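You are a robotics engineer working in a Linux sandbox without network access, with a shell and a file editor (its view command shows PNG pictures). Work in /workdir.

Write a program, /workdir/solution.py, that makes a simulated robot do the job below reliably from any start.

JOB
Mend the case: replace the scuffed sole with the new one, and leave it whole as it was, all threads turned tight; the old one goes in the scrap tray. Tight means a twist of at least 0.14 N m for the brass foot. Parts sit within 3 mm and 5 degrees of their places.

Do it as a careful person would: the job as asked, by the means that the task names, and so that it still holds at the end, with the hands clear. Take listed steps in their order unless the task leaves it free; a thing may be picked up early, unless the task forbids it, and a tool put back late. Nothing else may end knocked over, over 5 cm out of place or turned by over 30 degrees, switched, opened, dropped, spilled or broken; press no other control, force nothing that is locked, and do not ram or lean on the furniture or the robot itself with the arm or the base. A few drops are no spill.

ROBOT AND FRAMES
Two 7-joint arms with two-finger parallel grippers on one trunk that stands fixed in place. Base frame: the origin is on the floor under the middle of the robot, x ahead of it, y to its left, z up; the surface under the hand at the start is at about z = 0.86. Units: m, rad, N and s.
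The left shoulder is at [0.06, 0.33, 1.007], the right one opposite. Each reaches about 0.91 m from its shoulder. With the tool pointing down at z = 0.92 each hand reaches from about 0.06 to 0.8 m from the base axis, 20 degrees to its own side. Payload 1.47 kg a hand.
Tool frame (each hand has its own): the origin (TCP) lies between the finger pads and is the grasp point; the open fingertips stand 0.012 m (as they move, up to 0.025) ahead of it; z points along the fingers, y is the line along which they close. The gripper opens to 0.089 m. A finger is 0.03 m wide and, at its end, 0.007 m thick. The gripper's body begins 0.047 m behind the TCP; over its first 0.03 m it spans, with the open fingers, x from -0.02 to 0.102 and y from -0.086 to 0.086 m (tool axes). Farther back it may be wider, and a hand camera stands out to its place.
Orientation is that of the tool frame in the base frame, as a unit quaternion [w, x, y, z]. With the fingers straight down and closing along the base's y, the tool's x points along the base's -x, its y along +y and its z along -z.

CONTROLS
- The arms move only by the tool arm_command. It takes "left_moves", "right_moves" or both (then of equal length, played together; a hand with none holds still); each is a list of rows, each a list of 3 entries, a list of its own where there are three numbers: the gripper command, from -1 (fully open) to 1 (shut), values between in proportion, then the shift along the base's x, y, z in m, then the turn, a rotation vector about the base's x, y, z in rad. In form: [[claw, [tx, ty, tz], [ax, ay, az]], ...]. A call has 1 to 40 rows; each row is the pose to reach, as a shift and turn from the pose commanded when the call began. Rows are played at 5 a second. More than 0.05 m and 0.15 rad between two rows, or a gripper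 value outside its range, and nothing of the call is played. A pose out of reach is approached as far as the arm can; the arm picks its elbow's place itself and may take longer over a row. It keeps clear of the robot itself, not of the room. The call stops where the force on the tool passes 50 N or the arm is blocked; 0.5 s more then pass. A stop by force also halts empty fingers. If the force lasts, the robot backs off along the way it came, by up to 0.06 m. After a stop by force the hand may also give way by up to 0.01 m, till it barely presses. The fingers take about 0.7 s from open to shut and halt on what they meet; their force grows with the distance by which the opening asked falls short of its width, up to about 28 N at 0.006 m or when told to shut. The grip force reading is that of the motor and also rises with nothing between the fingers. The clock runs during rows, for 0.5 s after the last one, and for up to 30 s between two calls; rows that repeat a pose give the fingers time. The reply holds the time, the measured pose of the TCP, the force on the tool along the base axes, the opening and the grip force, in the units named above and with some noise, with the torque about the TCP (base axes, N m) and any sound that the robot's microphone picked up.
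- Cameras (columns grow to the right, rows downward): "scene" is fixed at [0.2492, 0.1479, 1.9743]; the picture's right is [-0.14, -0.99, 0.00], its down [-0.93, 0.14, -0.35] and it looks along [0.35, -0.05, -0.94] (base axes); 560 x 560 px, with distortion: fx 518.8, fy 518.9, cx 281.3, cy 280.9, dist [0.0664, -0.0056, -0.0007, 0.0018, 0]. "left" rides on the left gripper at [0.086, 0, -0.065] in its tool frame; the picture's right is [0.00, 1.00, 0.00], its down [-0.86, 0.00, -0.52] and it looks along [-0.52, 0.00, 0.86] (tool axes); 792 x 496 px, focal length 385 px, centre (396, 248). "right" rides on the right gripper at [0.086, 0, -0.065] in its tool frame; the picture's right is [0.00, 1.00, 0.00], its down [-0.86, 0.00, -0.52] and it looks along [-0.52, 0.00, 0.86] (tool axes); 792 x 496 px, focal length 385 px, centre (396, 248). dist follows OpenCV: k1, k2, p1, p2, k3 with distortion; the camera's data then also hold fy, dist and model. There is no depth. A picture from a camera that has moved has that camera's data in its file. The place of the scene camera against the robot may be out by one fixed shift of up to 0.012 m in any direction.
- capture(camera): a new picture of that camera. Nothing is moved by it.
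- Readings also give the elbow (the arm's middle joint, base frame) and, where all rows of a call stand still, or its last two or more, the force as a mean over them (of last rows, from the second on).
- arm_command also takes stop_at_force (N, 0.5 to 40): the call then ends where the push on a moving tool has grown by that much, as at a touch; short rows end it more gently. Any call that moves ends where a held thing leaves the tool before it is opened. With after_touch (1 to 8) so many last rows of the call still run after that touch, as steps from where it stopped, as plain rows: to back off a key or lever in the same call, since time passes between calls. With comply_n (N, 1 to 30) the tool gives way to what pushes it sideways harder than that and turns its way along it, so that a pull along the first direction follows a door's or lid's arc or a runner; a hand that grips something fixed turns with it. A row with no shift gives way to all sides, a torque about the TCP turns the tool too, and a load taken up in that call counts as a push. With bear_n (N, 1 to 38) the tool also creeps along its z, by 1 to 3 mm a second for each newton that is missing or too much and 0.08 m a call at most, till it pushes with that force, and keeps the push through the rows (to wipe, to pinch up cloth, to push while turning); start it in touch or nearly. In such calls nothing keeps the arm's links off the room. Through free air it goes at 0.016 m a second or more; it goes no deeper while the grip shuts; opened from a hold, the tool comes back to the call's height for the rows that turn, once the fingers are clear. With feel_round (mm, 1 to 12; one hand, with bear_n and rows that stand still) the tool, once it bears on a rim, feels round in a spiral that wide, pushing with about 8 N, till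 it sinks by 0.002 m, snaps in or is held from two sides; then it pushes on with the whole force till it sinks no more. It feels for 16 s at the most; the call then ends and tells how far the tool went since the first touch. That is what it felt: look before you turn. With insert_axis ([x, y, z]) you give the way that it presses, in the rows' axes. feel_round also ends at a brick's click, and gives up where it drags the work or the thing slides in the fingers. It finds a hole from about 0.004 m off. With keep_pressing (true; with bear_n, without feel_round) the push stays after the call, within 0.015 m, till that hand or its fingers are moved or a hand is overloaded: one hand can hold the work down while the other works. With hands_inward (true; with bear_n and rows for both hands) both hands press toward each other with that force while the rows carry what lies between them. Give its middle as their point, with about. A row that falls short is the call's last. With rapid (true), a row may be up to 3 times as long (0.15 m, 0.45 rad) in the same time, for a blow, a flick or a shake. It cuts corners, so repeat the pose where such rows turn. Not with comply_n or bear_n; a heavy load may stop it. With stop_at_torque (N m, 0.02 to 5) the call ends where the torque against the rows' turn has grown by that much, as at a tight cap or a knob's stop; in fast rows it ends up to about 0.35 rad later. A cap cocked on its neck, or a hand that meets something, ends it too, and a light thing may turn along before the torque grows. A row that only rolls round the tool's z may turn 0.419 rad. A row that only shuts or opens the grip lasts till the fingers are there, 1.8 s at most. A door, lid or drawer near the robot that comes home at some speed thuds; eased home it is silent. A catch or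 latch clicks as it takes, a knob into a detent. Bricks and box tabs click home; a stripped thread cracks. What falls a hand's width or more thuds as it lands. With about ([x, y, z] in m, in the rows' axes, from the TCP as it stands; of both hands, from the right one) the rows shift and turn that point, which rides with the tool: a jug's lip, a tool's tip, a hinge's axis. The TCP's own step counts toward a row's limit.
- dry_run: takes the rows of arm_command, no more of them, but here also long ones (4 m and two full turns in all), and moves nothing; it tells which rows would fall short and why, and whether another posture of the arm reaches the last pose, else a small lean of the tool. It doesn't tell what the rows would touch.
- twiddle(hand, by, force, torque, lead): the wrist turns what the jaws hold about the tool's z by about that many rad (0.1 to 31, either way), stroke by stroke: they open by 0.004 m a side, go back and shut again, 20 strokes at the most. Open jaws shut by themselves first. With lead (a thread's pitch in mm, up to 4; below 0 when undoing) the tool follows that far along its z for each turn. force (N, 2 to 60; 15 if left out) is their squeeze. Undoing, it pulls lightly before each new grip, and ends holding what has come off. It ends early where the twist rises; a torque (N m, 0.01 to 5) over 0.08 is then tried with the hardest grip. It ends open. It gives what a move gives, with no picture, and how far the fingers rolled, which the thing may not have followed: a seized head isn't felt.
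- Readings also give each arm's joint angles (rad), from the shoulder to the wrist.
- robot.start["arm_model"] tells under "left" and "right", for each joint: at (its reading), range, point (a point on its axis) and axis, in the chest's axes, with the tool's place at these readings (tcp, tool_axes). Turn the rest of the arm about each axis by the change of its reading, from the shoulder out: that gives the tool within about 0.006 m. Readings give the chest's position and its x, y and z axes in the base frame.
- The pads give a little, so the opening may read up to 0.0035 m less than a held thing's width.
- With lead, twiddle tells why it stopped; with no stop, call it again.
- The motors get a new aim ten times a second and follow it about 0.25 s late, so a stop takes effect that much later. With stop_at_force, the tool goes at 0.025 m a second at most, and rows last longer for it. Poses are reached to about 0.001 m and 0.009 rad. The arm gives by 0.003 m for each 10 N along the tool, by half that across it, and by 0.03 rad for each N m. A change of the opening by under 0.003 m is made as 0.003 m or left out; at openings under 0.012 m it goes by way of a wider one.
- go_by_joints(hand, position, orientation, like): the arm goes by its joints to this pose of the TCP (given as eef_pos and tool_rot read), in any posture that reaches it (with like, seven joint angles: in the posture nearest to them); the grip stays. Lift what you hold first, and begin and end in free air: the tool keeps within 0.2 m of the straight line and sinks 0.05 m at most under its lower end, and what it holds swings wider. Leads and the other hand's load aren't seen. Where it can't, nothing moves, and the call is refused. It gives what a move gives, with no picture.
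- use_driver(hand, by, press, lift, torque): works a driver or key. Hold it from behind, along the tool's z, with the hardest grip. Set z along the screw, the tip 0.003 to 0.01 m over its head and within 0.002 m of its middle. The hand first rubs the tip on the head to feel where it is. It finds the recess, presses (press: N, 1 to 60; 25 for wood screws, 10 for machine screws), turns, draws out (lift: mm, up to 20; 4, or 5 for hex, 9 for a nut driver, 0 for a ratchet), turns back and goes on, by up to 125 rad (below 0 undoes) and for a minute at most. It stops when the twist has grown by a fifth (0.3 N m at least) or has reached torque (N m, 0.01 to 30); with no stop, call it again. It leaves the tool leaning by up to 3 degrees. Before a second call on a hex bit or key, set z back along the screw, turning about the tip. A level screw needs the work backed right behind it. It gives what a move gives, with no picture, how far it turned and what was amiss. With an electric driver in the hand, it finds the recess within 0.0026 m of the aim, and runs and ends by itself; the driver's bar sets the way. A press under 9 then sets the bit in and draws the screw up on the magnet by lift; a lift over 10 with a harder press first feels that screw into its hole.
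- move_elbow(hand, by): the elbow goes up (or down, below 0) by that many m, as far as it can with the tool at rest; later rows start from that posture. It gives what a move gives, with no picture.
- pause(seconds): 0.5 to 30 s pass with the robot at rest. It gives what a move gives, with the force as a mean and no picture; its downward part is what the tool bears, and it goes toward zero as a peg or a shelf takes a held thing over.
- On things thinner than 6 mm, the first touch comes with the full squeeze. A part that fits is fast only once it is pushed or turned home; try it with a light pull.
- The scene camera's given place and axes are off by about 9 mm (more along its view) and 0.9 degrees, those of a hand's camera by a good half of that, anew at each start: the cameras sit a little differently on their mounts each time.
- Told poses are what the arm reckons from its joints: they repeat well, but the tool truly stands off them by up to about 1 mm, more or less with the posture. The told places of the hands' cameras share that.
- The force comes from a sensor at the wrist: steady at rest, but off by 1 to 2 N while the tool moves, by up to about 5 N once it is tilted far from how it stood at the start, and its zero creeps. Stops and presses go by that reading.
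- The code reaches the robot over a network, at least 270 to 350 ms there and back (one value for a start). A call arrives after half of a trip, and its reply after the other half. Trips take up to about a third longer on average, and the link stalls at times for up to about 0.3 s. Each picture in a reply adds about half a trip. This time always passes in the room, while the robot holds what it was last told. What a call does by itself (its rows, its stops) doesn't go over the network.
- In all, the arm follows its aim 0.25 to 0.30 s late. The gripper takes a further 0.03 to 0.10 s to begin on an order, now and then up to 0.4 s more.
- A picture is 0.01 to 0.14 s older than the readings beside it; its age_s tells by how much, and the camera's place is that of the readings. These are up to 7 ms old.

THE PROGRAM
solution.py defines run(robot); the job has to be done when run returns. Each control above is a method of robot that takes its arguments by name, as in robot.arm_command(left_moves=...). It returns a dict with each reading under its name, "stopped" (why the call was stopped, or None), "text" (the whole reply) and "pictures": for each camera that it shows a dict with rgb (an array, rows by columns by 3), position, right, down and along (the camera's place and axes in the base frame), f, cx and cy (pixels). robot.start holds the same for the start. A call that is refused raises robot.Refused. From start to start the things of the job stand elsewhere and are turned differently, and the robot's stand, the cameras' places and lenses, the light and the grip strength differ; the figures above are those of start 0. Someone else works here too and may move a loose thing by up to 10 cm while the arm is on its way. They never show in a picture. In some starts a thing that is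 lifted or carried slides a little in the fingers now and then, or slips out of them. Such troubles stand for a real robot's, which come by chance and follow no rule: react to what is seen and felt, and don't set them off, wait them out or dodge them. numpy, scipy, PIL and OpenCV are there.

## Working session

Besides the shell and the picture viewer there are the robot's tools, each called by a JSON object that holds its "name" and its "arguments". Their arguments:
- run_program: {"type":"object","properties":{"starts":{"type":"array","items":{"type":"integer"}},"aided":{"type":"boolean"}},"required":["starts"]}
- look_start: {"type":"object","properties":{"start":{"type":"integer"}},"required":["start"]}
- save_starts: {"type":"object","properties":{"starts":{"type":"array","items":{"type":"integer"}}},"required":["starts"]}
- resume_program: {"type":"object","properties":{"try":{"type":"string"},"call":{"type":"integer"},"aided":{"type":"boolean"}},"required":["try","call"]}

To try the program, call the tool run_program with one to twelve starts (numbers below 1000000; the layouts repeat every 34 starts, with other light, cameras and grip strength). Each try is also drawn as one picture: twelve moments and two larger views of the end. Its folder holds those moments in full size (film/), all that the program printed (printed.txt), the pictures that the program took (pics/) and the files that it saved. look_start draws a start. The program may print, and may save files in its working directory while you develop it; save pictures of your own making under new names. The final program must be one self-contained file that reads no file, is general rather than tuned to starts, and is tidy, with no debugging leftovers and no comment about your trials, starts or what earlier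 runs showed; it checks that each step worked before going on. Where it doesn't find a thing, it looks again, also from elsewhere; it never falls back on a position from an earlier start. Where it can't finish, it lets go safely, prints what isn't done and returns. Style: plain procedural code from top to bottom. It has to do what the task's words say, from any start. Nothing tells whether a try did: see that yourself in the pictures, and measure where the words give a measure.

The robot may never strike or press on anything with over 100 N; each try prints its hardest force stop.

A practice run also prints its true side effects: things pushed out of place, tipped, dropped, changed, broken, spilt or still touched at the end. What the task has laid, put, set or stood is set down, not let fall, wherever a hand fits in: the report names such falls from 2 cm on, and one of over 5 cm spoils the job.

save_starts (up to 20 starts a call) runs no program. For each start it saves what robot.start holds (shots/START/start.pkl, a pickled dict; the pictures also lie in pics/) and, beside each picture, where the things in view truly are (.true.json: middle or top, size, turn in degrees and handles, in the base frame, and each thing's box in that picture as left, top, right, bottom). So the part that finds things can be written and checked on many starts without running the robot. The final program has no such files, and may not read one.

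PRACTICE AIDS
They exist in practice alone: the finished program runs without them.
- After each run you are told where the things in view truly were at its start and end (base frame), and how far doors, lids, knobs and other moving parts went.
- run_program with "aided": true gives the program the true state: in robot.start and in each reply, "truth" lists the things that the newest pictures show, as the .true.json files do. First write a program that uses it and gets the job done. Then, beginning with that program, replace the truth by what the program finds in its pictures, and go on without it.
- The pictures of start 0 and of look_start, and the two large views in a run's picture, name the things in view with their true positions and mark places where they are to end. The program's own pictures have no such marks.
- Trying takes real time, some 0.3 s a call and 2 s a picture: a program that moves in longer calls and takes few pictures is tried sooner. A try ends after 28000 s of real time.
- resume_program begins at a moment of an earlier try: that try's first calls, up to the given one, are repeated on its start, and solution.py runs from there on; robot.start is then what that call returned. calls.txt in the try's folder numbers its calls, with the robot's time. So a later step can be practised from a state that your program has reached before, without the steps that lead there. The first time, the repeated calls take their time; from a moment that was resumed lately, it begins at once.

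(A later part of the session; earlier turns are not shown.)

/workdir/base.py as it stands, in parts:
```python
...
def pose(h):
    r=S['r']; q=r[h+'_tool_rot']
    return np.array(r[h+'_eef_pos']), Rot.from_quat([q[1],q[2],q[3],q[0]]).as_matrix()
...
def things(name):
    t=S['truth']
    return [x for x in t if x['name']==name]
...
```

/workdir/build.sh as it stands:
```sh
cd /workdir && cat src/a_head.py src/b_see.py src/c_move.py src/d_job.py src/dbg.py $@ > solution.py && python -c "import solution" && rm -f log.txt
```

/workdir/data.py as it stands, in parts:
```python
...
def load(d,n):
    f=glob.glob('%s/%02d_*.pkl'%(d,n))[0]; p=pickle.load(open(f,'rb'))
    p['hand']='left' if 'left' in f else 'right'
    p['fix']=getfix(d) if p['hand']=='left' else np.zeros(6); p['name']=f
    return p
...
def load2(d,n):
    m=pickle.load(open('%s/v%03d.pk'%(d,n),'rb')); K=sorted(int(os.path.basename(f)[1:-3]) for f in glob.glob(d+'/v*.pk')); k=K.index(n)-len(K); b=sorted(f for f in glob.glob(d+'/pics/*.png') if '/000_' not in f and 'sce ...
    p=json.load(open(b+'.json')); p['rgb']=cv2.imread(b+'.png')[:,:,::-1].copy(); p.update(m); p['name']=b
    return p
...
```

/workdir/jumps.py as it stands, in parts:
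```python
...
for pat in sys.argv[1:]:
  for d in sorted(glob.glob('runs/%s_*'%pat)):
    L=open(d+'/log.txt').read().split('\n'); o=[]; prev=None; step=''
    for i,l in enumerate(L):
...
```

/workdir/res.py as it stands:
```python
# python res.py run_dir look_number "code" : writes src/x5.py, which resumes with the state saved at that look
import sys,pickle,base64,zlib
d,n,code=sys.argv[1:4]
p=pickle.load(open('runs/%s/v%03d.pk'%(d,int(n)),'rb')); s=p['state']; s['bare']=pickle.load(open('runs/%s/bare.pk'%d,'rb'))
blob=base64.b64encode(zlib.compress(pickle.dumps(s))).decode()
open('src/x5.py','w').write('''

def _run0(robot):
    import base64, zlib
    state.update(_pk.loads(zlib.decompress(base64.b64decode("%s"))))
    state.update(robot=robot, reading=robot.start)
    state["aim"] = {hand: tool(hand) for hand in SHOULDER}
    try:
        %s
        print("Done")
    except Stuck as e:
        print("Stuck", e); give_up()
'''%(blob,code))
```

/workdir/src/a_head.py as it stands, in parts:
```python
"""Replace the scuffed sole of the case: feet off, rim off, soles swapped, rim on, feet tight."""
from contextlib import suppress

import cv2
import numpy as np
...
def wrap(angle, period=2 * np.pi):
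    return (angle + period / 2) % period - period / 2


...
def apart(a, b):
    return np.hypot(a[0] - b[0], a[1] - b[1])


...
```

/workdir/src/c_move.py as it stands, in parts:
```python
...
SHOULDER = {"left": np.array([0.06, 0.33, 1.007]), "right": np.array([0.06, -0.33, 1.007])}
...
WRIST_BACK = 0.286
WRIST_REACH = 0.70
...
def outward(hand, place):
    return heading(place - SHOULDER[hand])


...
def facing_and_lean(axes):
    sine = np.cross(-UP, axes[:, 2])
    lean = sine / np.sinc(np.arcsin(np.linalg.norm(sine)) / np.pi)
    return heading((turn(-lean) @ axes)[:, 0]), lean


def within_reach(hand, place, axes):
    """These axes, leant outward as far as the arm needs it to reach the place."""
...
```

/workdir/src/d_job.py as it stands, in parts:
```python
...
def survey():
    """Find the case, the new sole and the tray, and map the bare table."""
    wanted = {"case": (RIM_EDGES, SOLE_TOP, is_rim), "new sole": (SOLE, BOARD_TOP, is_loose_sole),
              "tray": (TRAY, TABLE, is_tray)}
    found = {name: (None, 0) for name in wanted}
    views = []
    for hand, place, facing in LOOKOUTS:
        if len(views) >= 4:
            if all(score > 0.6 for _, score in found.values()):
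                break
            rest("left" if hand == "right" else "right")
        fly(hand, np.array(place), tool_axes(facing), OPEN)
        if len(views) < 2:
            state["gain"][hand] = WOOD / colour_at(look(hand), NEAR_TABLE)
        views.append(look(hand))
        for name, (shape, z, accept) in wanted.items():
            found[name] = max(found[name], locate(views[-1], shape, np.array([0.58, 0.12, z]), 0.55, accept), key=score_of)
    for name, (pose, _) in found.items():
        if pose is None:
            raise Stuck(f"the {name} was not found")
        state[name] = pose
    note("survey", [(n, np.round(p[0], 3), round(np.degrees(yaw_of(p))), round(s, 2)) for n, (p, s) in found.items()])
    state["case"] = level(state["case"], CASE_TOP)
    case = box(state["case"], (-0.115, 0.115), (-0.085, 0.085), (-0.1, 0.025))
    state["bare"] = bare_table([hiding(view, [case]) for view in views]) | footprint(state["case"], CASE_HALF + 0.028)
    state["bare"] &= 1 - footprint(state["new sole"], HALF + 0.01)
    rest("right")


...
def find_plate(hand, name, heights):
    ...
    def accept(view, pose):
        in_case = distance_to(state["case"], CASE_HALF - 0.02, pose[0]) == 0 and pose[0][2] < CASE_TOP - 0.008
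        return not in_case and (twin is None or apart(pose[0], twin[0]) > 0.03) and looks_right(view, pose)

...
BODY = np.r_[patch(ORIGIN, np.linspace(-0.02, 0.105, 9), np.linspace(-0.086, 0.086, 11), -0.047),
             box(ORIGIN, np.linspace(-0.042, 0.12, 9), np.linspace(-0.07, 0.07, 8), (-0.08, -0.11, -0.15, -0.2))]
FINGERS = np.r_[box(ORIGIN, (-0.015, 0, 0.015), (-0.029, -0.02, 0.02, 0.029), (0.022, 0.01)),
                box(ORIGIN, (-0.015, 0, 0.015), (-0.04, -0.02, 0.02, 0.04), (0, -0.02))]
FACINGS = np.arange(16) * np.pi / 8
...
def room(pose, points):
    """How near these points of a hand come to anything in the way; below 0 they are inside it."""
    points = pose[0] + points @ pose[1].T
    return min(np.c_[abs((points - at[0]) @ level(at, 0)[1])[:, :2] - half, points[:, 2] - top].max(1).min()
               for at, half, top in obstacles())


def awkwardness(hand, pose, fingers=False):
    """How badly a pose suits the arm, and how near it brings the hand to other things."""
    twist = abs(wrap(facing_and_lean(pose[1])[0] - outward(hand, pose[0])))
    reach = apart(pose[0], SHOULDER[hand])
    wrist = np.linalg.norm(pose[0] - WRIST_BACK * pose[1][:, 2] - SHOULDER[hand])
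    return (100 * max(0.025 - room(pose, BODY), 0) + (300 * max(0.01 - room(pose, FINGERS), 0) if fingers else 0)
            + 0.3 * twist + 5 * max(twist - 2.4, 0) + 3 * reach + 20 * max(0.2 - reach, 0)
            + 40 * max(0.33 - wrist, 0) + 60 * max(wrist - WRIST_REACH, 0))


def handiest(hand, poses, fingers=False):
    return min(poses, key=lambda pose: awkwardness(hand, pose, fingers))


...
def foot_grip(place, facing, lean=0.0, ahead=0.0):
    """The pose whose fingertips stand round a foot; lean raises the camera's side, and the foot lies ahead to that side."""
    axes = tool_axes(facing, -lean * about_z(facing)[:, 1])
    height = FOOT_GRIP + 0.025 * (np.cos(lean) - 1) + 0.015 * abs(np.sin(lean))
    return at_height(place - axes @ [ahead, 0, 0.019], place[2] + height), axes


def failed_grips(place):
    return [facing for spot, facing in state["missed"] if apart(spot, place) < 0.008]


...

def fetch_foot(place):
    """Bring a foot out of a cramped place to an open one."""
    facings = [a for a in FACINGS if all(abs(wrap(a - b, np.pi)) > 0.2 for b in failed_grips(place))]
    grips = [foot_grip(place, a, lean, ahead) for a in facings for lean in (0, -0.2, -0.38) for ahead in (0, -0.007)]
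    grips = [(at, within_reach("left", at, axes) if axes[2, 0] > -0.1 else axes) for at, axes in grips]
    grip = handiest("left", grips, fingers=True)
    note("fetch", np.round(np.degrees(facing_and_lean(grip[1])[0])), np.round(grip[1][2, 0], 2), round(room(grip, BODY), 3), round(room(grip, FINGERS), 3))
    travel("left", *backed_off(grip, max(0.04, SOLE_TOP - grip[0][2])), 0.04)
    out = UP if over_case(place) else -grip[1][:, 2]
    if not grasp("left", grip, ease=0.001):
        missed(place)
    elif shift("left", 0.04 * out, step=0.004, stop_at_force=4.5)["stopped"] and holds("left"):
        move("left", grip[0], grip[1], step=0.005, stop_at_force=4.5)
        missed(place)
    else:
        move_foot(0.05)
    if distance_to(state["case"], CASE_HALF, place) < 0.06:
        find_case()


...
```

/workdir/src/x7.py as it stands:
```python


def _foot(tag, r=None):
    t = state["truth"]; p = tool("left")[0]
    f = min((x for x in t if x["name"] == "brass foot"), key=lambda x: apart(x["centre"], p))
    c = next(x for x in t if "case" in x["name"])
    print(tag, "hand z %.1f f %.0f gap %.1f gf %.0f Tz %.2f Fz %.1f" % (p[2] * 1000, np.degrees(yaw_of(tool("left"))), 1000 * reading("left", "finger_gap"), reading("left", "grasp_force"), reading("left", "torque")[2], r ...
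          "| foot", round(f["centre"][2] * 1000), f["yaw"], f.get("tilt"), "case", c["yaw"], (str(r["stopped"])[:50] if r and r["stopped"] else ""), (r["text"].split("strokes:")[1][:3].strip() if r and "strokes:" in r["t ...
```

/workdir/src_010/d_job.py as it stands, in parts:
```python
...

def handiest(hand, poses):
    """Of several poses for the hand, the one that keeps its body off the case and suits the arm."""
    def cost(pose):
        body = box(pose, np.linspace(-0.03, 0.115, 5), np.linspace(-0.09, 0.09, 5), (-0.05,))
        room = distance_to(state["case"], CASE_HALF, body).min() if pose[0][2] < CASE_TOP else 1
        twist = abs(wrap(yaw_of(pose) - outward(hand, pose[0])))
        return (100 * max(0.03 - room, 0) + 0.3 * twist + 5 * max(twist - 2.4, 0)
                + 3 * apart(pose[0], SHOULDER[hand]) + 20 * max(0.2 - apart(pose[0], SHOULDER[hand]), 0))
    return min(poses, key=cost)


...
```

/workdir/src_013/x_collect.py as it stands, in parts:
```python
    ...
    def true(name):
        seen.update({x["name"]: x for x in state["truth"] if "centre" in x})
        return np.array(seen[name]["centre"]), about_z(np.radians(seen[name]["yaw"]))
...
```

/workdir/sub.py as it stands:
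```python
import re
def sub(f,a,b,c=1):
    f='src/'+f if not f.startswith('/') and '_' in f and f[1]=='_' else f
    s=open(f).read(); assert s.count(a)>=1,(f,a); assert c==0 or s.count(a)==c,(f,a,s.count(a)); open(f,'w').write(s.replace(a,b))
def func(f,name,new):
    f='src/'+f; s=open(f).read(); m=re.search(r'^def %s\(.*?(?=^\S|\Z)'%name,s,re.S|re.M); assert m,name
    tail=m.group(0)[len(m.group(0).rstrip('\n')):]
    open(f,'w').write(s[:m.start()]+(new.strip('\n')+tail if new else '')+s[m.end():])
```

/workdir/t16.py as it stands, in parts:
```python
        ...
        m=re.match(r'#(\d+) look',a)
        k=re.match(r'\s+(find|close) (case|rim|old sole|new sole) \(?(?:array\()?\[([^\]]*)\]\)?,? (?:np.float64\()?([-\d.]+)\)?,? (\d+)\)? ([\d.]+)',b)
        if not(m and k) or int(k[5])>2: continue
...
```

```bash
cd /workdir && cat > /tmp/e.py <<'E'
import sys; sys.path.insert(0,'/workdir')
from sub import *
func('d_job.py','awkwardness','''def awkwardness(hand, pose):
    """How badly a pose suits the arm, and how near it brings the hand to other things."""
    twist = abs(wrap(facing_and_lean(pose[1])[0] - outward(hand, pose[0])))
    reach = apart(pose[0], SHOULDER[hand])
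    wrist = np.linalg.norm(pose[0] - WRIST_BACK * pose[1][:, 2] - SHOULDER[hand])
    return (100 * max(0.025 - room(pose, BODY), 0) + 0.3 * twist + 5 * max(twist - 2.4, 0) + 3 * reach
            + 20 * max(0.2 - reach, 0) + 40 * max(0.33 - wrist, 0) + 60 * max(wrist - WRIST_REACH, 0))
''')
func('d_job.py','handiest','''def handiest(hand, poses):
    return min(poses, key=lambda pose: awkwardness(hand, pose))
''')
sub('d_job.py','''def fetch_foot(place):
    """Bring a foot out of a cramped place to an open one."""
    facings = [a for a in FACINGS if all(abs(wrap(a - b, np.pi)) > 0.2 for b in failed_grips(place))]
    grips = [foot_grip(place, a, lean, ahead) for a in facings for lean in (0, -0.2, -0.38) for ahead in (0, -0.007)]
    grips = [(at, within_reach("left", at, axes) if axes[2, 0] > -0.1 else axes) for at, axes in grips]
    grip = handiest("left", grips, fingers=True)
''','''def cramped_grip(place):
    """The grip on a foot that keeps the hand clear of things, reaches low at the foot, and has not failed yet."""
    failed = failed_grips(place)
    best = np.inf, None
    for facing, lean, ahead in product(FACINGS, (0, -0.2, -0.38), (0, -0.007, 0.006)):
        at, axes = foot_grip(place, facing, lean, ahead)
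        grip = at, axes if lean else within_reach("left", at, axes)
        cost = awkwardness("left", grip) + 300 * max(0.01 - room(grip, FINGERS), 0) + 800 * max(0.008 - room(grip, BODY), 0)
        cost += 150 * (1 + len(failed)) * lean * (ahead - 0.015) + 2 * sum(abs(wrap(facing - a, np.pi)) < 0.2 for a in failed)
        if cost < best[0]:
            best = cost, grip
    return best[1]


def fetch_foot(place):
    """Bring a foot out of a cramped place to an open one."""
    grip = cramped_grip(place)
''')
sub('a_head.py','from contextlib import suppress\n','from contextlib import suppress\nfrom itertools import product\n')
E
python /tmp/e.py && grep -n "fingers=" src/d_job.py; sh build.sh; cat build.sh; cat > t21.py <<'E'
# offline: which grips does cramped_grip choose at the fetches of earlier runs
import re,sys,glob,pickle,numpy as np,time,os
src=''.join(open('src/'+f).read() for f in 'a_head.py b_see.py c_move.py d_job.py'.split())
G={'note':lambda *a:None}; exec(src,G)
for r in sorted(glob.glob('runs/%s_*'%sys.argv[1])):
    L=open(r+'/log.txt').read().split('\n'); seen=set()
    for i,l in enumerate(L):
        if l.startswith('     fetch '):
            j=i
            while not re.match(r'#\d+ look',L[j]): j-=1
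            n=int(L[j].split()[0][1:]); m=re.search(r'\[([^\]]*)\]',L[j+1]); p=np.array([float(x) for x in m.group(1).split()])/1000
            key=tuple(np.round(p[:2]*100))
            if any(abs(np.subtract(key,k)).max()<=1 for k in seen): continue
            seen.add(key)
            s=pickle.load(open(r+'/v%03d.pk'%n,'rb'))['state']; G['state'].clear(); G['state'].update(s); G['state']['missed']=[]
            k=i
            while not L[k].startswith('<< fetch_foot'): k+=1
            ok=any('gf=28' in x for x in L[i:k])
            out=[]; t=time.time()
            for a in range(3):
                g=G['cramped_grip'](p); f=G['facing_and_lean'](g[1])[0]
                ah=(p-g[0]-0.019*g[1][:,2])[:2]@g[1][:2,0]/(g[1][:2,0]@g[1][:2,0])
                out.append('%4d %.2f %2d r%2d/%2d'%(np.degrees(f),g[1][2,0],round(ah*1000),1000*G['room'](g,G['BODY']),1000*G['room'](g,G['FINGERS'])))
                G['state']['missed'].append((p,f))
            print(r[-4:],n,np.round(p*1000).astype(int),'d%d'%(1000*G['distance_to'](s['case'],G['CASE_HALF'],p)),l.strip()[6:],'ok' if ok else 'MISS','=>',' | '.join(out),'%.1fs'%((time.time()-t)/3))
E
python t21.py 027
```

```text
cd /workdir && cat src/a_head.py src/b_see.py src/c_move.py src/d_job.py src/dbg.py $@ > solution.py && python -c "import solution" && rm -f log.txt
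3060 159 [491 212 860] d34 68.0 -0.37 0.026 0.019 MISS =>   89 -0.37  6 r26/16 |   67 -0.37  0 r25/12 |  112 0.00 -7 r 9/13 0.3s
3061 213 [385 103 860] d93 -135.0 -0.37 0.031 0.059 ok => -157 0.00 -7 r25/64 |  180 0.00 -7 r47/78 | -135 0.00 -7 r14/54 0.3s
3061 252 [426 240 860] d73 90.0 -0.37 0.029 0.029 ok =>   89 -0.37  6 r25/27 |  112 -0.20  6 r21/25 |  135 0.00 -7 r22/44 0.3s
3061 314 [465 232 860] d35 90.0 -0.37 0.026 0.01 ok =>  112 -0.37  0 r26/13 |   89 -0.20 -7 r16/10 |  135 0.00 -7 r12/27 0.3s
3061 438 [399 300 860] d129 22.0 -0.2 0.025 0.063 ok =>   22 0.00  6 r26/74 |   45 0.00  6 r30/65 |   67 0.00  6 r27/65 0.3s
3063 138 [474 105 860] d19 -135.0 -0.37 0.026 0.015 ok => -135 -0.37 -7 r25/15 | -157 -0.20 -7 r14/15 | -112 -0.20 -7 r11/ 6 0.3s
3063 412 [602 167 965] d0 112.0 -0.2 0.035 0.003 ok =>  112 -0.20 -7 r35/ 2 |  -22 0.00 -7 r51/-1 |  -45 0.00  0 r51/-1 0.3s
3063 451 [538  65 860] d32 -113.0 -0.2 0.022 0.021 ok => -112 -0.20 -7 r21/21 | -112 -0.20  0 r17/14 | -135 -0.37 -7 r 8/10 0.3s
3065 136 [454 216 860] d33 112.0 -0.37 0.034 0.022 MISS =>  112 -0.37  6 r26/10 |  112 -0.37  6 r26/10 |  135 -0.20 -7 r10/13 0.3s
3066 366 [433 191 860] d76 -158.0 -0.37 0.037 0.051 ok => -157 -0.37  6 r26/41 |  180 0.00 -7 r26/58 |  135 0.00 -7 r12/46 0.3s
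3066 405 [460 196 860] d51 -158.0 -0.37 0.011 0.026 ok => -157 -0.37 -7 r11/26 |  180 -0.37  6 r27/23 |  135 -0.37  6 r12/16 0.3s
3066 446 [526 251 860] d15 90.0 -0.37 0.022 0.009 MISS =>   89 -0.37 -7 r22/ 9 |  112 -0.37 -7 r17/ 7 |   89 -0.20 -7 r12/ 9 0.3s
3066 472 [510 233 860] d9 135.0 -0.37 0.013 0.004 MISS =>  135 -0.37 -7 r13/ 4 |  112 -0.37 -7 r12/-3 |  135 -0.37 -7 r13/ 4 0.3s
3068 126 [500 246 860] d20 135.0 -0.37 0.024 0.008 ok =>  135 -0.37 -7 r23/ 7 |  135 -0.37 -7 r23/ 7 |  112 -0.37 -7 r 9/ 1 0.3s
3068 259 [422 171 860] d13 135.0 -0.37 0.02 0.001 ok =>  135 -0.37 -7 r19/ 0 |  135 -0.37 -7 r19/ 0 |  135 -0.37 -7 r19/ 0 0.3s
3068 428 [498 331 860] d88 68.0 -0.37 0.026 0.048 ok =>  112 0.00 -7 r38/66 |  135 0.00 -7 r45/71 |   89 0.00 -7 r14/54 0.3s
3070 126 [524 330 860] d53 68.0 -0.37 0.029 0.02 MISS =>   67 -0.37  6 r26/14 |   89 -0.20  6 r21/23 |  112 0.00 -7 r16/44 0.3s
3070 178 [528 308 860] d32 90.0 -0.37 0.026 0.016 ok =>  112 -0.37  6 r23/15 |  135 -0.37  6 r23/14 |   89 -0.20  0 r17/ 9 0.3s
3070 346 [582 254 965] d0 0.0 -0.37 0.025 0.006 ok =>    0 -0.37  6 r23/ 7 |  -22 -0.20 -7 r32/ 4 |  -45 -0.20  6 r32/ 1 0.3s
3070 387 [535 151 965] d0 -113.0 -0.37 0.025 0.004 ok => -112 0.00 -7 r51/ 1 |  -22 -0.20  6 r32/ 0 |    0 0.00  6 r51/-1 0.3s
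3070 456 [401 316 860] d137 45.0 0.0 0.026 0.074 ok =>   45 0.00  6 r25/83 |   67 0.00  6 r41/93 |  -90 0.00 -7 r31/91 0.3s
3070 514 [472 281 860] d60 112.0 -0.37 0.025 0.024 ok =>  135 -0.37  6 r26/24 |  112 -0.37  6 r14/17 |  157 0.00 -7 r17/41 0.3s
3075 177 [411  52 860] d34 -158.0 -0.37 0.025 0.018 ok => -157 -0.37 -7 r24/17 |  180 -0.20 -7 r18/19 |  180 -0.20 -7 r18/19 0.3s
3075 218 [520 105 965] d0 -113.0 -0.2 0.032 0.004 ok => -112 -0.20 -7 r32/ 4 | -135 -0.20  6 r32/ 1 |   22 0.00 -7 r51/-1 0.3s
3075 261 [311 165 860] d114 -158.0 0.0 0.055 0.008 ok => -157 0.00  6 r49/12 |  180 0.00  0 r58/14 | -135 0.00  6 r32/ 3 0.3s
3075 273 [320 146 860] d108 -113.0 -0.2 0.029 0.01 ok => -135 0.00  6 r26/11 | -157 0.00  0 r48/11 | -112 0.00  0 r22/10 0.3s
3075 382 [317 195 860] d110 -113.0 -0.2 0.024 0.011 ok => -135 0.00 -7 r31/17 | -157 0.00 -7 r50/23 |  112 0.00 -7 r24/11 0.3s
3075 464 [397  25 860] d51 -158.0 -0.37 0.037 0.034 ok => -157 -0.37  6 r26/22 |  180 -0.20  6 r21/23 |  180 -0.20  6 r21/23 0.3s
3075 505 [360 120 860] d72 -135.0 -0.37 0.03 0.031 ok => -157 -0.20  6 r27/43 |  180 0.00 -7 r25/56 | -135 0.00 -7 r 9/35 0.3s
3089 124 [434 248 860] d20 135.0 -0.37 0.021 0.007 ok =>  135 -0.37 -7 r20/ 6 |  135 -0.37 -7 r20/ 6 |  135 -0.20 -7 r 7/ 6 0.3s
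3089 165 [329 173 860] d56 -135.0 -0.37 0.021 0.014 ok => -157 -0.20  0 r20/14 | -135 -0.37  6 r10/12 |  180 0.00 -7 r12/29 0.3s
3089 206 [268 155 860] d109 -113.0 -0.37 0.041 0.052 ok => -112 -0.20  0 r26/51 | -135 0.00 -7 r29/52 | -157 0.00  6 r38/55 0.3s
3089 221 [278 246 860] d141 45.0 -0.37 0.04 0.076 ok =>   45 -0.37  6 r40/79 |   67 0.00 -7 r49/84 |   89 0.00  6 r54/84 0.3s
3089 257 [371 244 860] d67 112.0 -0.2 0.022 0.043 ok =>  112 -0.20 -7 r21/42 |  135 0.00 -7 r22/53 |  112 0.00 -7 r12/39 0.3s
3089 509 [279 135 860] d98 -113.0 -0.2 0.026 0.044 ok => -135 0.00 -7 r35/59 | -157 0.00 -7 r43/68 |  180 0.00 -7 r48/75 0.3s
3090 228 [570  20 965] d0 67.0 -0.2 0.032 0.004 ok =>   67 -0.20 -7 r32/ 4 |  -22 0.00  6 r51/-1 |  -45 0.00  6 r51/-1 0.3s
3091 152 [491 254 860] d65 90.0 -0.37 0.048 0.045 ok =>  112 0.00 -7 r28/55 |   89 0.00 -7 r17/41 |   67 0.00 -7 r12/29 0.3s
3091 189 [502 312 860] d117 0.0 0.0 0.024 0.071 ok =>   22 0.00  6 r27/73 |    0 0.00  0 r23/71 |   45 0.00  6 r26/68 0.3s
3091 295 [618  20 860] d14 22.0 -0.2 0.009 0.003 ok =>   22 -0.20 -7 r 8/ 3 |   22 -0.20 -7 r 8/ 3 |   22 -0.20 -7 r 8/ 3 0.3s
3091 563 [522 228 860] d30 112.0 -0.37 0.032 0.02 MISS =>  112 -0.37  0 r26/13 |   89 0.00 -7 r10/18 |   67 0.00 -7 r 6/11 0.3s
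```

```bash
cd /workdir && python - <<'E'
from sub import *
sub('d_job.py','''        cost = awkwardness("left", grip) + 300 * max(0.01 - room(grip, FINGERS), 0) + 800 * max(0.008 - room(grip, BODY), 0)
        cost += 150 * (1 + len(failed)) * lean * (ahead - 0.015) + 2 * sum(abs(wrap(facing - a, np.pi)) < 0.2 for a in failed)
''','''        cost = (awkwardness("left", grip) + 300 * max(0.01 - room(grip, FINGERS), 0) + 800 * max(0.008 - room(grip, BODY), 0)
                + 25 * abs(ahead) + 150 * (1 + len(failed)) * lean * (ahead - 0.015)
                + 2 * sum(abs(wrap(facing - other, np.pi)) < 0.2 for other in failed))
''')
E
python res.py 027_start3065 136 'state.setdefault("slid",np.zeros(3)); state["feet"].insert(0,np.array([.454,.216,.86])); pick_foot(); _foot("end")' && sh build.sh src/x7.py src/x5.py; ls runs | tail -3
```

```text
028_start3093
029_start3093
030_start3090
```

{"name": "resume_program", "arguments": {"try": "027_start3065", "call": 136, "aided": true}}

```text
start 3065: the program ran to its end; ended at 418 s after 84 calls; force stops 0; side effects: none; picture: runs/031_start3065/film.png
truly, at the start (base frame, m): green vanity case middle [0.563, 0.041, 0.92], turned -66.0 degrees; new sole middle [0.546, 0.353, 0.882], turned -142.0 degrees; guard rim middle [0.567, 0.042, 0.968], turned -66.0 degrees; brass foot middle [0.491, 0.098, 0.98], turned -66.0 degrees; brass foot middle [0.557, -0.052, 0.98], turned -66.0 degrees; brass foot middle [0.578, 0.137, 0.98], turned -66.0 degrees; brass foot middle [0.644, -0.014, 0.98], turned -66.0 degrees; scuffed sole middle [0.567, 0.042, 0.974], turned -66.0 degrees; scrap tray top [0.568, -0.263, 0.863], turned -72.0 degrees; scrap tray middle [0.568, -0.263, 0.875], turned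 -72.0 degrees
truly, at the end (base frame, m): green vanity case middle [0.526, 0.089, 0.92], turned -66.0 degrees; new sole middle [0.546, 0.353, 0.882], turned -142.0 degrees; guard rim middle [0.53, 0.09, 0.968], turned -66.0 degrees; brass foot middle [0.462, 0.211, 0.868], turned 97.0 degrees; brass foot middle [0.519, -0.004, 0.98], turned -66.0 degrees; brass foot middle [0.541, 0.185, 0.98], turned -66.0 degrees; brass foot middle [0.329, 0.435, 0.868], turned 11.0 degrees; scuffed sole middle [0.53, 0.09, 0.974], turned -66.0 degrees; scrap tray top [0.568, -0.263, 0.863], turned -72.0 degrees; repair board middle [0.536, 0.361, 0.864], turned -97.0 degrees
Stuck a foot was not found
```

```bash
cd /workdir && grep -vE "^>>|look left look<find<|find case|^     case" runs/031_start3065/log.txt | cut -c1-200 | head -60
```

```text
#1 t=278.1 l 2r [-0.35 [-1.2  0.8 -0.1] 0.0 0.0 -0.1] -> p=[ 453.4  216.1 1050. ] f=121.33 l=0.00 F=[0.3, -0.5, -0.4] T=[0.07, 0.06, 0.0] gap=0.0600 gf=0 j=0.7,-0.3,-0.4,2.0,-0.1,1.3,2.5  
#2 look left look<find_foot<pick_foot
     foot seen [454.4 216.1 860. ]
     fetch 112.0 -0.37 0.026 0.01
#3 t=281.2 l 3r [0.10 [-10.5  26.7   0. ] -19.4 -9.8 -8.6] -> p=[ 443.   243.3 1050. ] f=112.75 l=21.52 F=[0.1, -1.6, -0.5] T=[0.2, 0.01, 0.02] gap=0.0399 gf=0 j=0.7,-0.5,-0.6,2.3,0.0,1.1,2.2  
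#4 t=282.7 l 3r [0.10 [  0.1  -0.1 -90.3] -0.0 -0.0 -0.0] -> p=[443.1 243.2 959.8] f=112.49 l=21.70 F=[0.3, -1.2, -0.2] T=[0.14, 0.04, 0.01] gap=0.0399 gf=0 j=0.7,-0.5,-0.6,2.5,0.1,0.8,2.1  
#5 t=284.5 l 5r [0.10 [  5.2 -12.4 -33.5] -0.0 0.0 -0.0] -> p=[448.3 230.8 926.4] f=112.49 l=21.70 F=[0.0, -1.2, -0.4] T=[0.15, 0.0, 0.03] gap=0.0399 gf=0 j=0.8,-0.4,-0.7,2.6,0.1,0.7,2.0  
#6 t=287.1 l 17r [0.10 [  7.6 -18.3 -49.6] 0.0 0.0 0.0]{'_force': 4.0} -> p=[454.  219.3 896. ] f=112.59 l=21.74 F=[0.5, -1.3, -0.2] T=[0.17, 0.06, 0.01] gap=0.0399 gf=0 j=0.9,-0.3,-0.7,2.6,0.2,0.6,1.
#7 t=288.3 l 2r [0.10 [0. 0. 1.] 0.0 0.0 0.0] -> p=[452.5 218.9 897. ] f=112.49 l=21.70 F=[0.2, -1.3, -0.4] T=[0.15, 0.02, 0.01] gap=0.0399 gf=0 j=0.9,-0.3,-0.7,2.6,0.2,0.6,2.0  
#8 t=290.2 l 2r [1.00 [0. 0. 0.] 0.0 0.0 0.0] -> p=[454.  219.6 900.3] f=112.59 l=21.90 F=[-0.1, -0.3, 5.2] T=[0.16, 0.0, 0.03] gap=0.0000 gf=22 j=0.9,-0.3,-0.7,2.6,0.2,0.6,2.0  
#9 t=292.1 l 2r [0.19 [0. 0. 0.] 0.0 0.0 0.0] -> p=[453.8 219.8 900.4] f=112.68 l=21.85 F=[0.6, -1.2, -0.6] T=[0.14, 0.08, 0.0] gap=0.0361 gf=0 j=0.9,-0.3,-0.7,2.6,0.2,0.6,2.0  
#10 t=293.7 l 4r [0.19 [-5.9 13.7 37.1] 0.0 0.0 0.0] -> p=[447.  233.3 934.1] f=112.17 l=21.68 F=[0.0, -1.3, -0.5] T=[0.15, -0.01, 0.03] gap=0.0361 gf=0 j=0.8,-0.4,-0.7,2.5,0.1,0.7,2.0  
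#11 t=295.1 l 3r [-1.00 [ -0.7   0.2 114.9] 0.0 0.2 -0.4] -> p=[ 446.3  232.6 1049.2] f=112.17 l=21.77 F=[0.1, -1.3, -0.5] T=[0.17, 0.01, 0.02] gap=0.0889 gf=0 j=0.7,-0.5,-0.5,2.3,0.1,1.1,2.2  
#12 t=297.5 l 7r [-1.00 [  83.  -142.4   40.2] 22.2 -9.0 -87.2] -> p=[ 528.9   90.5 1089.1] f=23.54 l=0.26 F=[0.3, -0.8, -0.3] T=[0.13, 0.04, -0.01] gap=0.0889 gf=0 j=1.0,0.2,-0.6,1.5,0.1,1.5,0.8  
<< fetch_foot  case 526 89 920 -66/0; new 546 353 882 -142/0; rim 530 90 968 -66/0; foot 457 213 868 99/0; foot 519 -4 980 -66/0; foot 541 185 980 -66/0; foot 329 435 868 11/0; scu 530 90 974 -66/0; t
#14 t=300.7 l 7r [-0.35 [-75.2 125.4 -39.8] -0.1 0.0 97.4] -> p=[ 454.3  216.3 1048.8] f=121.08 l=0.11 F=[0.5, -1.0, -0.1] T=[0.14, 0.07, 0.0] gap=0.0600 gf=0 j=0.9,-0.3,-0.6,2.0,-0.2,1.3,2.5  
#15 look left look<find_foot<pick_foot
     foot seen [457.3 214.3 860. ]
     fetch 112.0 -0.37 0.026 0.013
#16 t=303.2 l 3r [0.10 [-10.2  29.9   0.2] -19.5 -9.8 -8.5] -> p=[ 443.5  245.6 1048.9] f=112.43 l=21.93 F=[-0.1, -1.6, -0.2] T=[0.21, -0.01, 0.04] gap=0.0399 gf=0 j=0.9,-0.6,-0.7,2.3,-0.1,1.1,2.3  
#17 t=304.6 l 3r [0.10 [  0.1   0.1 -90. ] 0.0 0.0 0.0] -> p=[444.1 246.  959.5] f=112.43 l=21.84 F=[0.0, -1.4, -0.4] T=[0.18, -0.02, 0.03] gap=0.0399 gf=0 j=0.9,-0.6,-0.8,2.5,-0.1,0.8,2.2  
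#18 t=306.5 l 5r [0.10 [  5.1 -12.3 -33.4] 0.0 -0.0 0.0] -> p=[449.1 234.1 925.9] f=112.43 l=21.84 F=[0.2, -1.2, -0.2] T=[0.16, 0.02, 0.02] gap=0.0399 gf=0 j=1.0,-0.5,-0.9,2.6,-0.0,0.7,2.1  
#19 t=309.0 l 17r [0.10 [  7.5 -18.1 -49.1] 0.0 0.0 0.0]{'_force': 4.0} -> p=[454.4 222.4 896.1] f=112.59 l=21.77 F=[0.1, -1.1, 0.0] T=[0.15, 0.0, 0.03] gap=0.0399 gf=0 j=1.1,-0.4,-1.0,2.6,0.0,0.6,2.1
#20 t=310.2 l 2r [0.10 [0. 0. 1.] 0.0 0.0 0.0] -> p=[454.  222.3 896.8] f=112.43 l=21.84 F=[0.0, -1.4, -0.6] T=[0.16, -0.01, 0.03] gap=0.0399 gf=0 j=1.1,-0.4,-1.0,2.6,0.0,0.6,2.1  
#21 t=311.9 l 2r [1.00 [0. 0. 0.] 0.0 0.0 0.0] -> p=[454.5 222.6 898.6] f=112.52 l=22.04 F=[0.0, -0.6, 3.5] T=[0.15, 0.0, 0.03] gap=0.0000 gf=22 j=1.1,-0.4,-1.0,2.6,0.0,0.6,2.1  
#22 t=313.5 l 2r [0.19 [0. 0. 0.] 0.0 0.0 0.0] -> p=[454.2 222.3 897. ] f=112.59 l=21.56 F=[-0.2, -1.3, -0.2] T=[0.18, -0.03, 0.03] gap=0.0361 gf=0 j=1.1,-0.4,-1.0,2.6,0.0,0.6,2.1  
#23 t=315.1 l 4r [0.19 [-5.4 13.6 37.2] 0.0 0.0 0.0] -> p=[448.5 236.1 934.3] f=112.49 l=21.57 F=[0.0, -1.4, -0.4] T=[0.16, 0.0, 0.02] gap=0.0361 gf=0 j=1.0,-0.5,-0.9,2.5,-0.1,0.7,2.1  
#24 t=316.6 l 3r [-1.00 [ -0.3   0.  115.6] 0.1 0.1 -0.1] -> p=[ 448.1  236.2 1050.2] f=112.59 l=21.68 F=[0.3, -1.3, -0.4] T=[0.15, 0.03, 0.01] gap=0.0889 gf=0 j=0.9,-0.6,-0.7,2.3,-0.1,1.1,2.3  
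#25 t=319.0 l 7r [-1.00 [  81.7 -145.5   40. ] 22.1 -9.0 -87.6] -> p=[ 530.2   90.4 1089.5] f=23.54 l=0.26 F=[0.0, -1.0, -0.4] T=[0.15, 0.01, 0.0] gap=0.0889 gf=0 j=1.2,0.3,-0.9,1.5,0.2,1.5,0.7  
<< fetch_foot  case 526 89 920 -66/0; new 546 353 882 -142/0; rim 530 90 968 -66/0; foot 459 212 868 97/0; foot 519 -4 980 -66/0; foot 541 185 980 -66/0; foot 329 435 868 11/0; scu 530 90 974 -66/0; t
#27 t=321.9 l 7r [-0.35 [-72.8 123.7 -39.9] 0.0 -0.0 96.6] -> p=[ 457.   214.6 1050.1] f=120.41 l=0.11 F=[0.8, -0.8, -0.4] T=[0.12, 0.12, 0.01] gap=0.0600 gf=0 j=1.2,-0.3,-0.8,2.0,-0.3,1.4,2.6  
#28 look left look<find_foot<pick_foot
     foot seen [459.  213.6 860. ]
     fetch 112.0 -0.2 0.015 0.011
#29 t=324.4 l 3r [0.10 [-5.4 16.5 -0. ] -10.3 -5.1 -7.8] -> p=[ 452.   230.2 1049.8] f=112.46 l=11.53 F=[0.1, -0.7, -0.4] T=[0.09, 0.01, 0.0] gap=0.0399 gf=0 j=1.2,-0.6,-0.8,2.2,-0.3,1.2,2.5  
#30 t=325.9 l 3r [0.10 [ -0.    0.1 -86.5] 0.0 0.0 0.0] -> p=[451.1 230.7 963.4] f=112.46 l=11.37 F=[0.1, -1.0, -0.5] T=[0.12, 0.01, 0.0] gap=0.0399 gf=0 j=1.2,-0.5,-0.9,2.4,-0.3,1.0,2.4  
#31 t=327.7 l 5r [0.10 [  3.1  -7.2 -38.5] -0.0 0.0 0.0] -> p=[454.7 223.9 924.5] f=112.46 l=11.37 F=[0.4, -0.9, -0.4] T=[0.12, 0.06, -0.01] gap=0.0399 gf=0 j=1.3,-0.5,-1.0,2.4,-0.3,0.8,2.4  
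#32 t=330.2 l 17r [0.10 [  3.8  -9.2 -49. ] 0.0 0.0 0.0]{'_force': 4.0} -> p=[457.6 218.9 894.8] f=112.46 l=11.46 F=[0.9, -0.7, 0.9] T=[0.18, 0.01, -0.01] gap=0.0399 gf=0 j=1.3,-0.4,-1.1,2.5,-0.3,0.7,
#33 t=331.4 l 2r [0.10 [0. 0. 1.] 0.0 0.0 0.0] -> p=[456.8 217.6 895.6] f=112.46 l=11.37 F=[0.1, -1.2, -0.4] T=[0.16, 0.03, 0.02] gap=0.0399 gf=0 j=1.3,-0.4,-1.1,2.5,-0.3,0.7,2.4  
#34 t=333.1 l 2r [1.00 [0. 0. 0.] 0.0 0.0 0.0] -> p=[458.5 217.5 899.6] f=112.46 l=11.72 F=[-0.8, -0.2, 6.8] T=[0.12, 0.01, 0.0] gap=0.0000 gf=22 j=1.3,-0.4,-1.1,2.5,-0.3,0.7,2.4  
#35 t=335.1 l 2r [0.19 [0. 0. 0.] 0.0 0.0 0.0] -> p=[458.4 217.6 899.9] f=112.46 l=11.72 F=[0.2, -0.9, -0.3] T=[0.12, 0.04, 0.0] gap=0.0361 gf=0 j=1.3,-0.4,-1.1,2.5,-0.3,0.7,2.4  
#36 t=336.6 l 3r [0.19 [-3.3  7.4 39.2] 0.0 0.0 0.0] -> p=[453.5 225.6 935.1] f=112.46 l=11.34 F=[0.1, -0.9, -0.3] T=[0.11, 0.02, 0.0] gap=0.0361 gf=0 j=1.2,-0.5,-1.0,2.4,-0.3,0.9,2.4  
#37 t=338.2 l 3r [-1.00 [  0.    0.  114.9] 0.0 0.0 0.0] -> p=[ 453.3  225.7 1049.8] f=112.46 l=11.46 F=[0.2, -1.0, -0.4] T=[0.12, 0.04, 0.0] gap=0.0885 gf=0 j=1.2,-0.6,-0.8,2.2,-0.3,1.2,2.5  
#38 t=340.7 l 7r [-1.00 [  76.2 -135.3   40. ] 11.7 -4.7 -88.4] -> p=[ 530.3   90.1 1089.7] f=23.77 l=0.26 F=[0.1, -0.7, -0.4] T=[0.1, 0.02, 0.0] gap=0.0885 gf=0 j=1.4,0.4,-1.2,1.5,0.3,1.5,0.7  
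<< fetch_foot  case 526 89 920 -66/0; new 546 353 882 -142/0; rim 530 90 968 -66/0; foot 462 211 868 97/0; foot 519 -4 980 -66/0; foot 541 185 980 -66/0; foot 329 435 868 11/0; scu 530 90 974 -66/0; t
#40 t=343.7 l 7r [-0.35 [-70.8 123.4 -39.9] -0.0 -0.1 96.2] -> p=[ 459.4  213.8 1049.2] f=120.00 l=0.11 F=[0.2, -0.9, -0.1] T=[0.13, 0.02, 0.0] gap=0.0597 gf=0 j=2.1,0.6,-2.1,2.0,0.5,1.5,1.9  
#41 look left look<find_foot<pick_foot
     foot seen [461.4 212.8 860. ]
     fetch 135.0 -0.37 0.012 0.007
#42 t=346.1 l 3r [0.10 [-26.6  28.1   0.2] -17.3 -13.3 14.9] -> p=[ 432.6  241.5 1049.5] f=135.07 l=21.97 F=[0.0, -1.2, -0.6] T=[0.14, -0.02, 0.05] gap=0.0395 gf=0 j=2.3,0.8,-2.4,2.4,0.9,1.3,1.9  
#43 t=347.6 l 3r [0.10 [ 0.1 -0.2 45.1] -0.1 -0.1 0.1] -> p=[ 432.8  242.  1094.8] f=135.07 l=21.97 F=[-0.2, -1.1, -0.6] T=[0.12, -0.05, 0.05] gap=0.0395 gf=0 j=2.3,0.8,-2.5,2.2,0.8,1.4,1.9  
#44 t=353.2 l go_by_joints  -> p=[ 433.   241.2 1094.9] f=134.97 l=21.82 F=[-0.3, -1.2, -0.5] T=[0.14, -0.06, 0.07] gap=0.0395 gf=0 j=-0.4,-0.6,0.4,2.3,0.5,1.2,2.1  
#45 t=354.7 l 3r [0.10 [  -0.5    0.5 -135.2] -0.0 0.1 0.0] -> p=[432.  241.7 959.1] f=134.81 l=21.87 F=[-0.2, -1.4, -0.2] T=[0.18, -0.03, 0.08] gap=0.0395 gf=0 j=-0.4,-0.6,0.5,2.6,0.7,0.8,2.0  
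#46 t=356.5 l 5r [0.10 [  9.5  -9.4 -33.3] 0.0 0.0 0.0] -> p=[441.8 232.7 926.1] f=134.97 l=21.82 F=[-0.3, -1.1, -0.5] T=[0.13, -0.05, 0.06] gap=0.0395 gf=0 j=-0.4,-0.4,0.5,2.6,0.7,0.7,2.0  
#47 t=359.1 l 17r [0.10 [ 13.9 -13.9 -49.3] 0.0 0.0 0.0]{'_force': 4.0} -> p=[450.5 223.2 896.1] f=134.97 l=21.82 F=[-0.6, -1.2, 0.1] T=[0.13, -0.04, 0.05] gap=0.0395 gf=0 j=-0.3,-0.3,0.6,2.6,0.7,0.6,
#48 t=360.3 l 2r [0.10 [0. 0. 1.] 0.0 0.0 0.0] -> p=[450.6 223.5 897.1] f=134.97 l=21.82 F=[-0.2, -1.2, -0.4] T=[0.14, -0.04, 0.05] gap=0.0395 gf=0 j=-0.3,-0.3,0.6,2.6,0.7,0.6,2.0  
#49 t=361.9 l 2r [1.00 [0. 0. 0.] 0.0 0.0 0.0] -> p=[450.6 223.4 897.1] f=134.97 l=21.82 F=[-0.1, -1.1, -0.4] T=[0.14, -0.02, 0.05] gap=0.0000 gf=23 j=-0.3,-0.3,0.6,2.6,0.7,0.6,2.0  
#50 t=363.6 l 2r [0.19 [0. 0. 0.] 0.0 0.0 0.0] -> p=[450.6 223.4 897.1] f=134.97 l=21.82 F=[0.0, -1.1, -0.4] T=[0.12, -0.01, 0.04] gap=0.0361 gf=0 j=-0.3,-0.3,0.6,2.6,0.7,0.6,2.0  
#51 t=365.2 l 4r [0.19 [-10.5  10.5  37.1] 0.0 0.0 0.0] -> p=[439.5 234.9 934.2] f=134.97 l=21.82 F=[-0.2, -1.0, -0.6] T=[0.11, -0.05, 0.04] gap=0.0361 gf=0 j=-0.4,-0.5,0.5,2.6,0.7,0.7,2.0  
#52 t=366.7 l 3r [-1.00 [ -0.4   0.9 115.8] -0.0 0.0 0.0] -> p=[ 439.6  235.6 1050. ] f=134.97 l=21.86 F=[-0.4, -1.2, -0.6] T=[0.13, -0.08, 0.06] gap=0.0889 gf=0 j=-0.4,-0.6,0.4,2.4,0.6,1.1,2.1  
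```

```bash
cd /workdir && cat > t22.py <<'E'
import re,glob,numpy as np
for r in sorted(glob.glob('runs/0*_*')):
    try: L=open(r+'/log.txt').read().split('\n')
    except: continue
    for i,l in enumerate(L):
        if l.startswith('     foot [') or l.startswith('     fetch '):
            for j in range(i,min(i+9,len(L)-3)):
                if "_force': 4.0" in L[j]:
                    m=re.search(r'p=\[([^\]]*)\] f=(\S+) l=(\S+)',L[j]); p=[float(x) for x in m.group(1).split()]
                    lean=np.radians(float(m.group(3))); low=p[2]-24.1*np.cos(lean)-15*np.sin(lean)
                    if 864<low<880:
                        m2=re.search(r'p=\[([^\]]*)\].*gap=(\S+)',L[j+2])
                        tr=''
                        for k in range(i,0,-1):
                            if L[k].startswith('<<'): break
                        print(r[5:],L[j].split()[0],l.strip()[:48],'| low %.1f lean %.0f'%(low,np.degrees(lean)),'-> gap',m2 and m2.group(2),m2 and m2.group(1).split()[2])
                    break
E
python t22.py | tail -70; python - <<'E'
import json,glob
s=set()
for f in glob.glob('/workdir/shots/*/*.true.json')+glob.glob('/workdir/shots/*/pics/*.true.json'):
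    d=json.load(open(f)); d=d if isinstance(d,list) else d.get('things',d)
    for x in d:
        if isinstance(x,dict) and x.get('name','').startswith('repair'): s.add(tuple(x['size']))
print(s)
E
```

```text
012_start0 #82 foot [350.7 319.  860. ] [-2.3 -0.4  0. ] 1.0 | low 866.4 lean 0 -> gap 0.0220 892.4
013_start13 #171 fetch 0.0 0.0 0.058 0.014 | low 868.5 lean 0 -> gap 0.0218 893.6
013_start18 #488 fetch 0.0 0.0 0.046 0.02 | low 873.2 lean 0 -> gap 0.0212 898.6
013_start19 #141 foot [375.8 329.2 860. ] [-2.5 -0.3 -0. ] 0.95 | low 867.5 lean 0 -> gap 0.0220 894.
013_start19 #211 fetch 68.0 -0.37 0.034 0.038 | low 867.9 lean 22 -> gap 0.0212 897.2
013_start19 #250 fetch 90.0 -0.37 0.025 0.004 | low 867.9 lean 22 -> gap 0.0000 897.6
013_start19 #261 fetch 90.0 -0.37 0.025 0.004 | low 867.9 lean 22 -> gap 0.0000 897.7
013_start19 #272 fetch 90.0 -0.37 0.025 0.004 | low 867.9 lean 22 -> gap 0.0000 897.4
013_start19 #283 fetch 90.0 -0.37 0.024 0.003 | low 867.7 lean 22 -> gap 0.0000 897.6
013_start19 #294 fetch 112.0 -0.37 0.017 0.01 | low 868.1 lean 22 -> gap 0.0000 897.7
013_start19 #305 fetch 112.0 -0.37 0.019 0.01 | low 867.8 lean 22 -> gap 0.0000 897.2
013_start19 #316 fetch 112.0 -0.37 0.018 0.006 | low 868.0 lean 22 -> gap 0.0000 897.5
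013_start19 #327 fetch 135.0 -0.37 0.018 0.008 | low 866.5 lean 22 -> gap 0.0000 897.3
013_start19 #449 fetch 90.0 -0.37 0.022 0.017 | low 868.0 lean 22 -> gap 0.0000 896.9
013_start19 #460 fetch 90.0 -0.37 0.022 0.009 | low 867.9 lean 22 -> gap 0.0000 896.7
020_start16 #597 foot [433.6 341.3 860. ] [-2.9 -0.6  0. ] 1.0 | low 867.6 lean 0 -> gap 0.0216 894.1
025_start2068 #586 foot [407.8 372.7 860. ] [-1.4  0.1  0. ] 0.55 | low 867.3 lean 0 -> gap 0.0164 893.5
027_start3060 #163 fetch 68.0 -0.37 0.026 0.019 | low 867.8 lean 22 -> gap 0.0000 896.7
027_start3060 #176 fetch 90.0 -0.37 0.033 0.02 | low 867.9 lean 22 -> gap 0.0000 897.
027_start3060 #189 fetch 112.0 -0.37 0.03 0.014 | low 868.0 lean 21 -> gap 0.0000 897.
027_start3060 #202 fetch 135.0 -0.37 0.024 0.011 | low 868.1 lean 22 -> gap 0.0000 897.
027_start3061 #256 fetch 90.0 -0.37 0.029 0.029 | low 868.1 lean 22 -> gap 0.0220 896.9
027_start3061 #318 fetch 90.0 -0.37 0.026 0.01 | low 868.0 lean 22 -> gap 0.0220 897.
027_start3061 #401 fetch 90.0 -0.37 0.032 0.02 | low 868.1 lean 22 -> gap 0.0220 896.9
027_start3061 #442 fetch 22.0 -0.2 0.025 0.063 | low 867.9 lean 11 -> gap 0.0220 895.6
027_start3065 #140 fetch 112.0 -0.37 0.034 0.022 | low 868.1 lean 22 -> gap 0.0000 896.9
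027_start3065 #153 fetch 90.0 -0.37 0.006 0.012 | low 868.2 lean 22 -> gap 0.0000 897.2
027_start3065 #166 fetch 135.0 -0.37 0.018 0.013 | low 868.1 lean 22 -> gap 0.0000 897.1
027_start3065 #181 fetch 68.0 -0.37 -0.013 0.002 | low 868.0 lean 22 -> gap 0.0000 896.8
027_start3066 #450 fetch 90.0 -0.37 0.022 0.009 | low 867.9 lean 22 -> gap 0.0000 897.2
027_start3066 #463 fetch 112.0 -0.37 0.015 0.009 | low 867.9 lean 22 -> gap 0.0000 897.4
027_start3066 #476 fetch 135.0 -0.37 0.013 0.004 | low 867.2 lean 22 -> gap 0.0000 897.1
027_start3068 #383 foot [420.7 507.  860. ] [-1.5 -1.8  0. ] 0.64 | low 868.0 lean 0 -> gap 0.0228 894.
027_start3068 #432 fetch 68.0 -0.37 0.026 0.048 | low 868.4 lean 22 -> gap 0.0213 897.3
027_start3070 #130 fetch 68.0 -0.37 0.029 0.02 | low 868.3 lean 22 -> gap 0.0000 896.9
027_start3070 #143 fetch 68.0 -0.37 0.026 0.02 | low 868.3 lean 22 -> gap 0.0000 897.1
027_start3070 #156 fetch 90.0 -0.37 0.039 0.027 | low 868.5 lean 22 -> gap 0.0000 897.3
027_start3070 #169 fetch 68.0 -0.37 0.026 0.015 | low 868.3 lean 22 -> gap 0.0000 898.5
027_start3070 #460 fetch 45.0 0.0 0.026 0.074 | low 868.4 lean 0 -> gap 0.0220 893.6
027_start3070 #534 foot [538.1 426.1 860. ] [-2.1  0.1  0. ] 0.91 | low 867.7 lean 0 -> gap 0.0220 893.9
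027_start3091 #193 fetch 0.0 0.0 0.024 0.071 | low 867.6 lean 0 -> gap 0.0219 892.9
027_start3091 #341 foot [556.6 336.5 860. ] [-0.4 -1.4 -0. ] 0.59 | low 872.4 lean 0 -> gap 0.0240 898.5
027_start3091 #567 fetch 112.0 -0.37 0.032 0.02 | low 867.7 lean 22 -> gap 0.0000 896.7
027_start3091 #580 fetch 90.0 -0.37 0.019 0.018 | low 867.7 lean 22 -> gap 0.0000 897.
027_start3091 #593 fetch 67.0 -0.2 0.015 0.011 | low 867.8 lean 12 -> gap 0.0000 898.1
027_start3091 #606 fetch 45.0 -0.37 0.016 0.005 | low 867.7 lean 22 -> gap 0.0000 896.7
031_start3065 #6 fetch 112.0 -0.37 0.026 0.01 | low 868.1 lean 22 -> gap 0.0000 900.3
031_start3065 #19 fetch 112.0 -0.37 0.026 0.013 | low 868.2 lean 22 -> gap 0.0000 898.6
031_start3065 #32 fetch 112.0 -0.2 0.015 0.011 | low 868.2 lean 11 -> gap 0.0000 899.6
031_start3065 #47 fetch 135.0 -0.37 0.012 0.007 | low 868.2 lean 22 -> gap 0.0000 897.1
{(0.28, 0.33, 0.008)}
```

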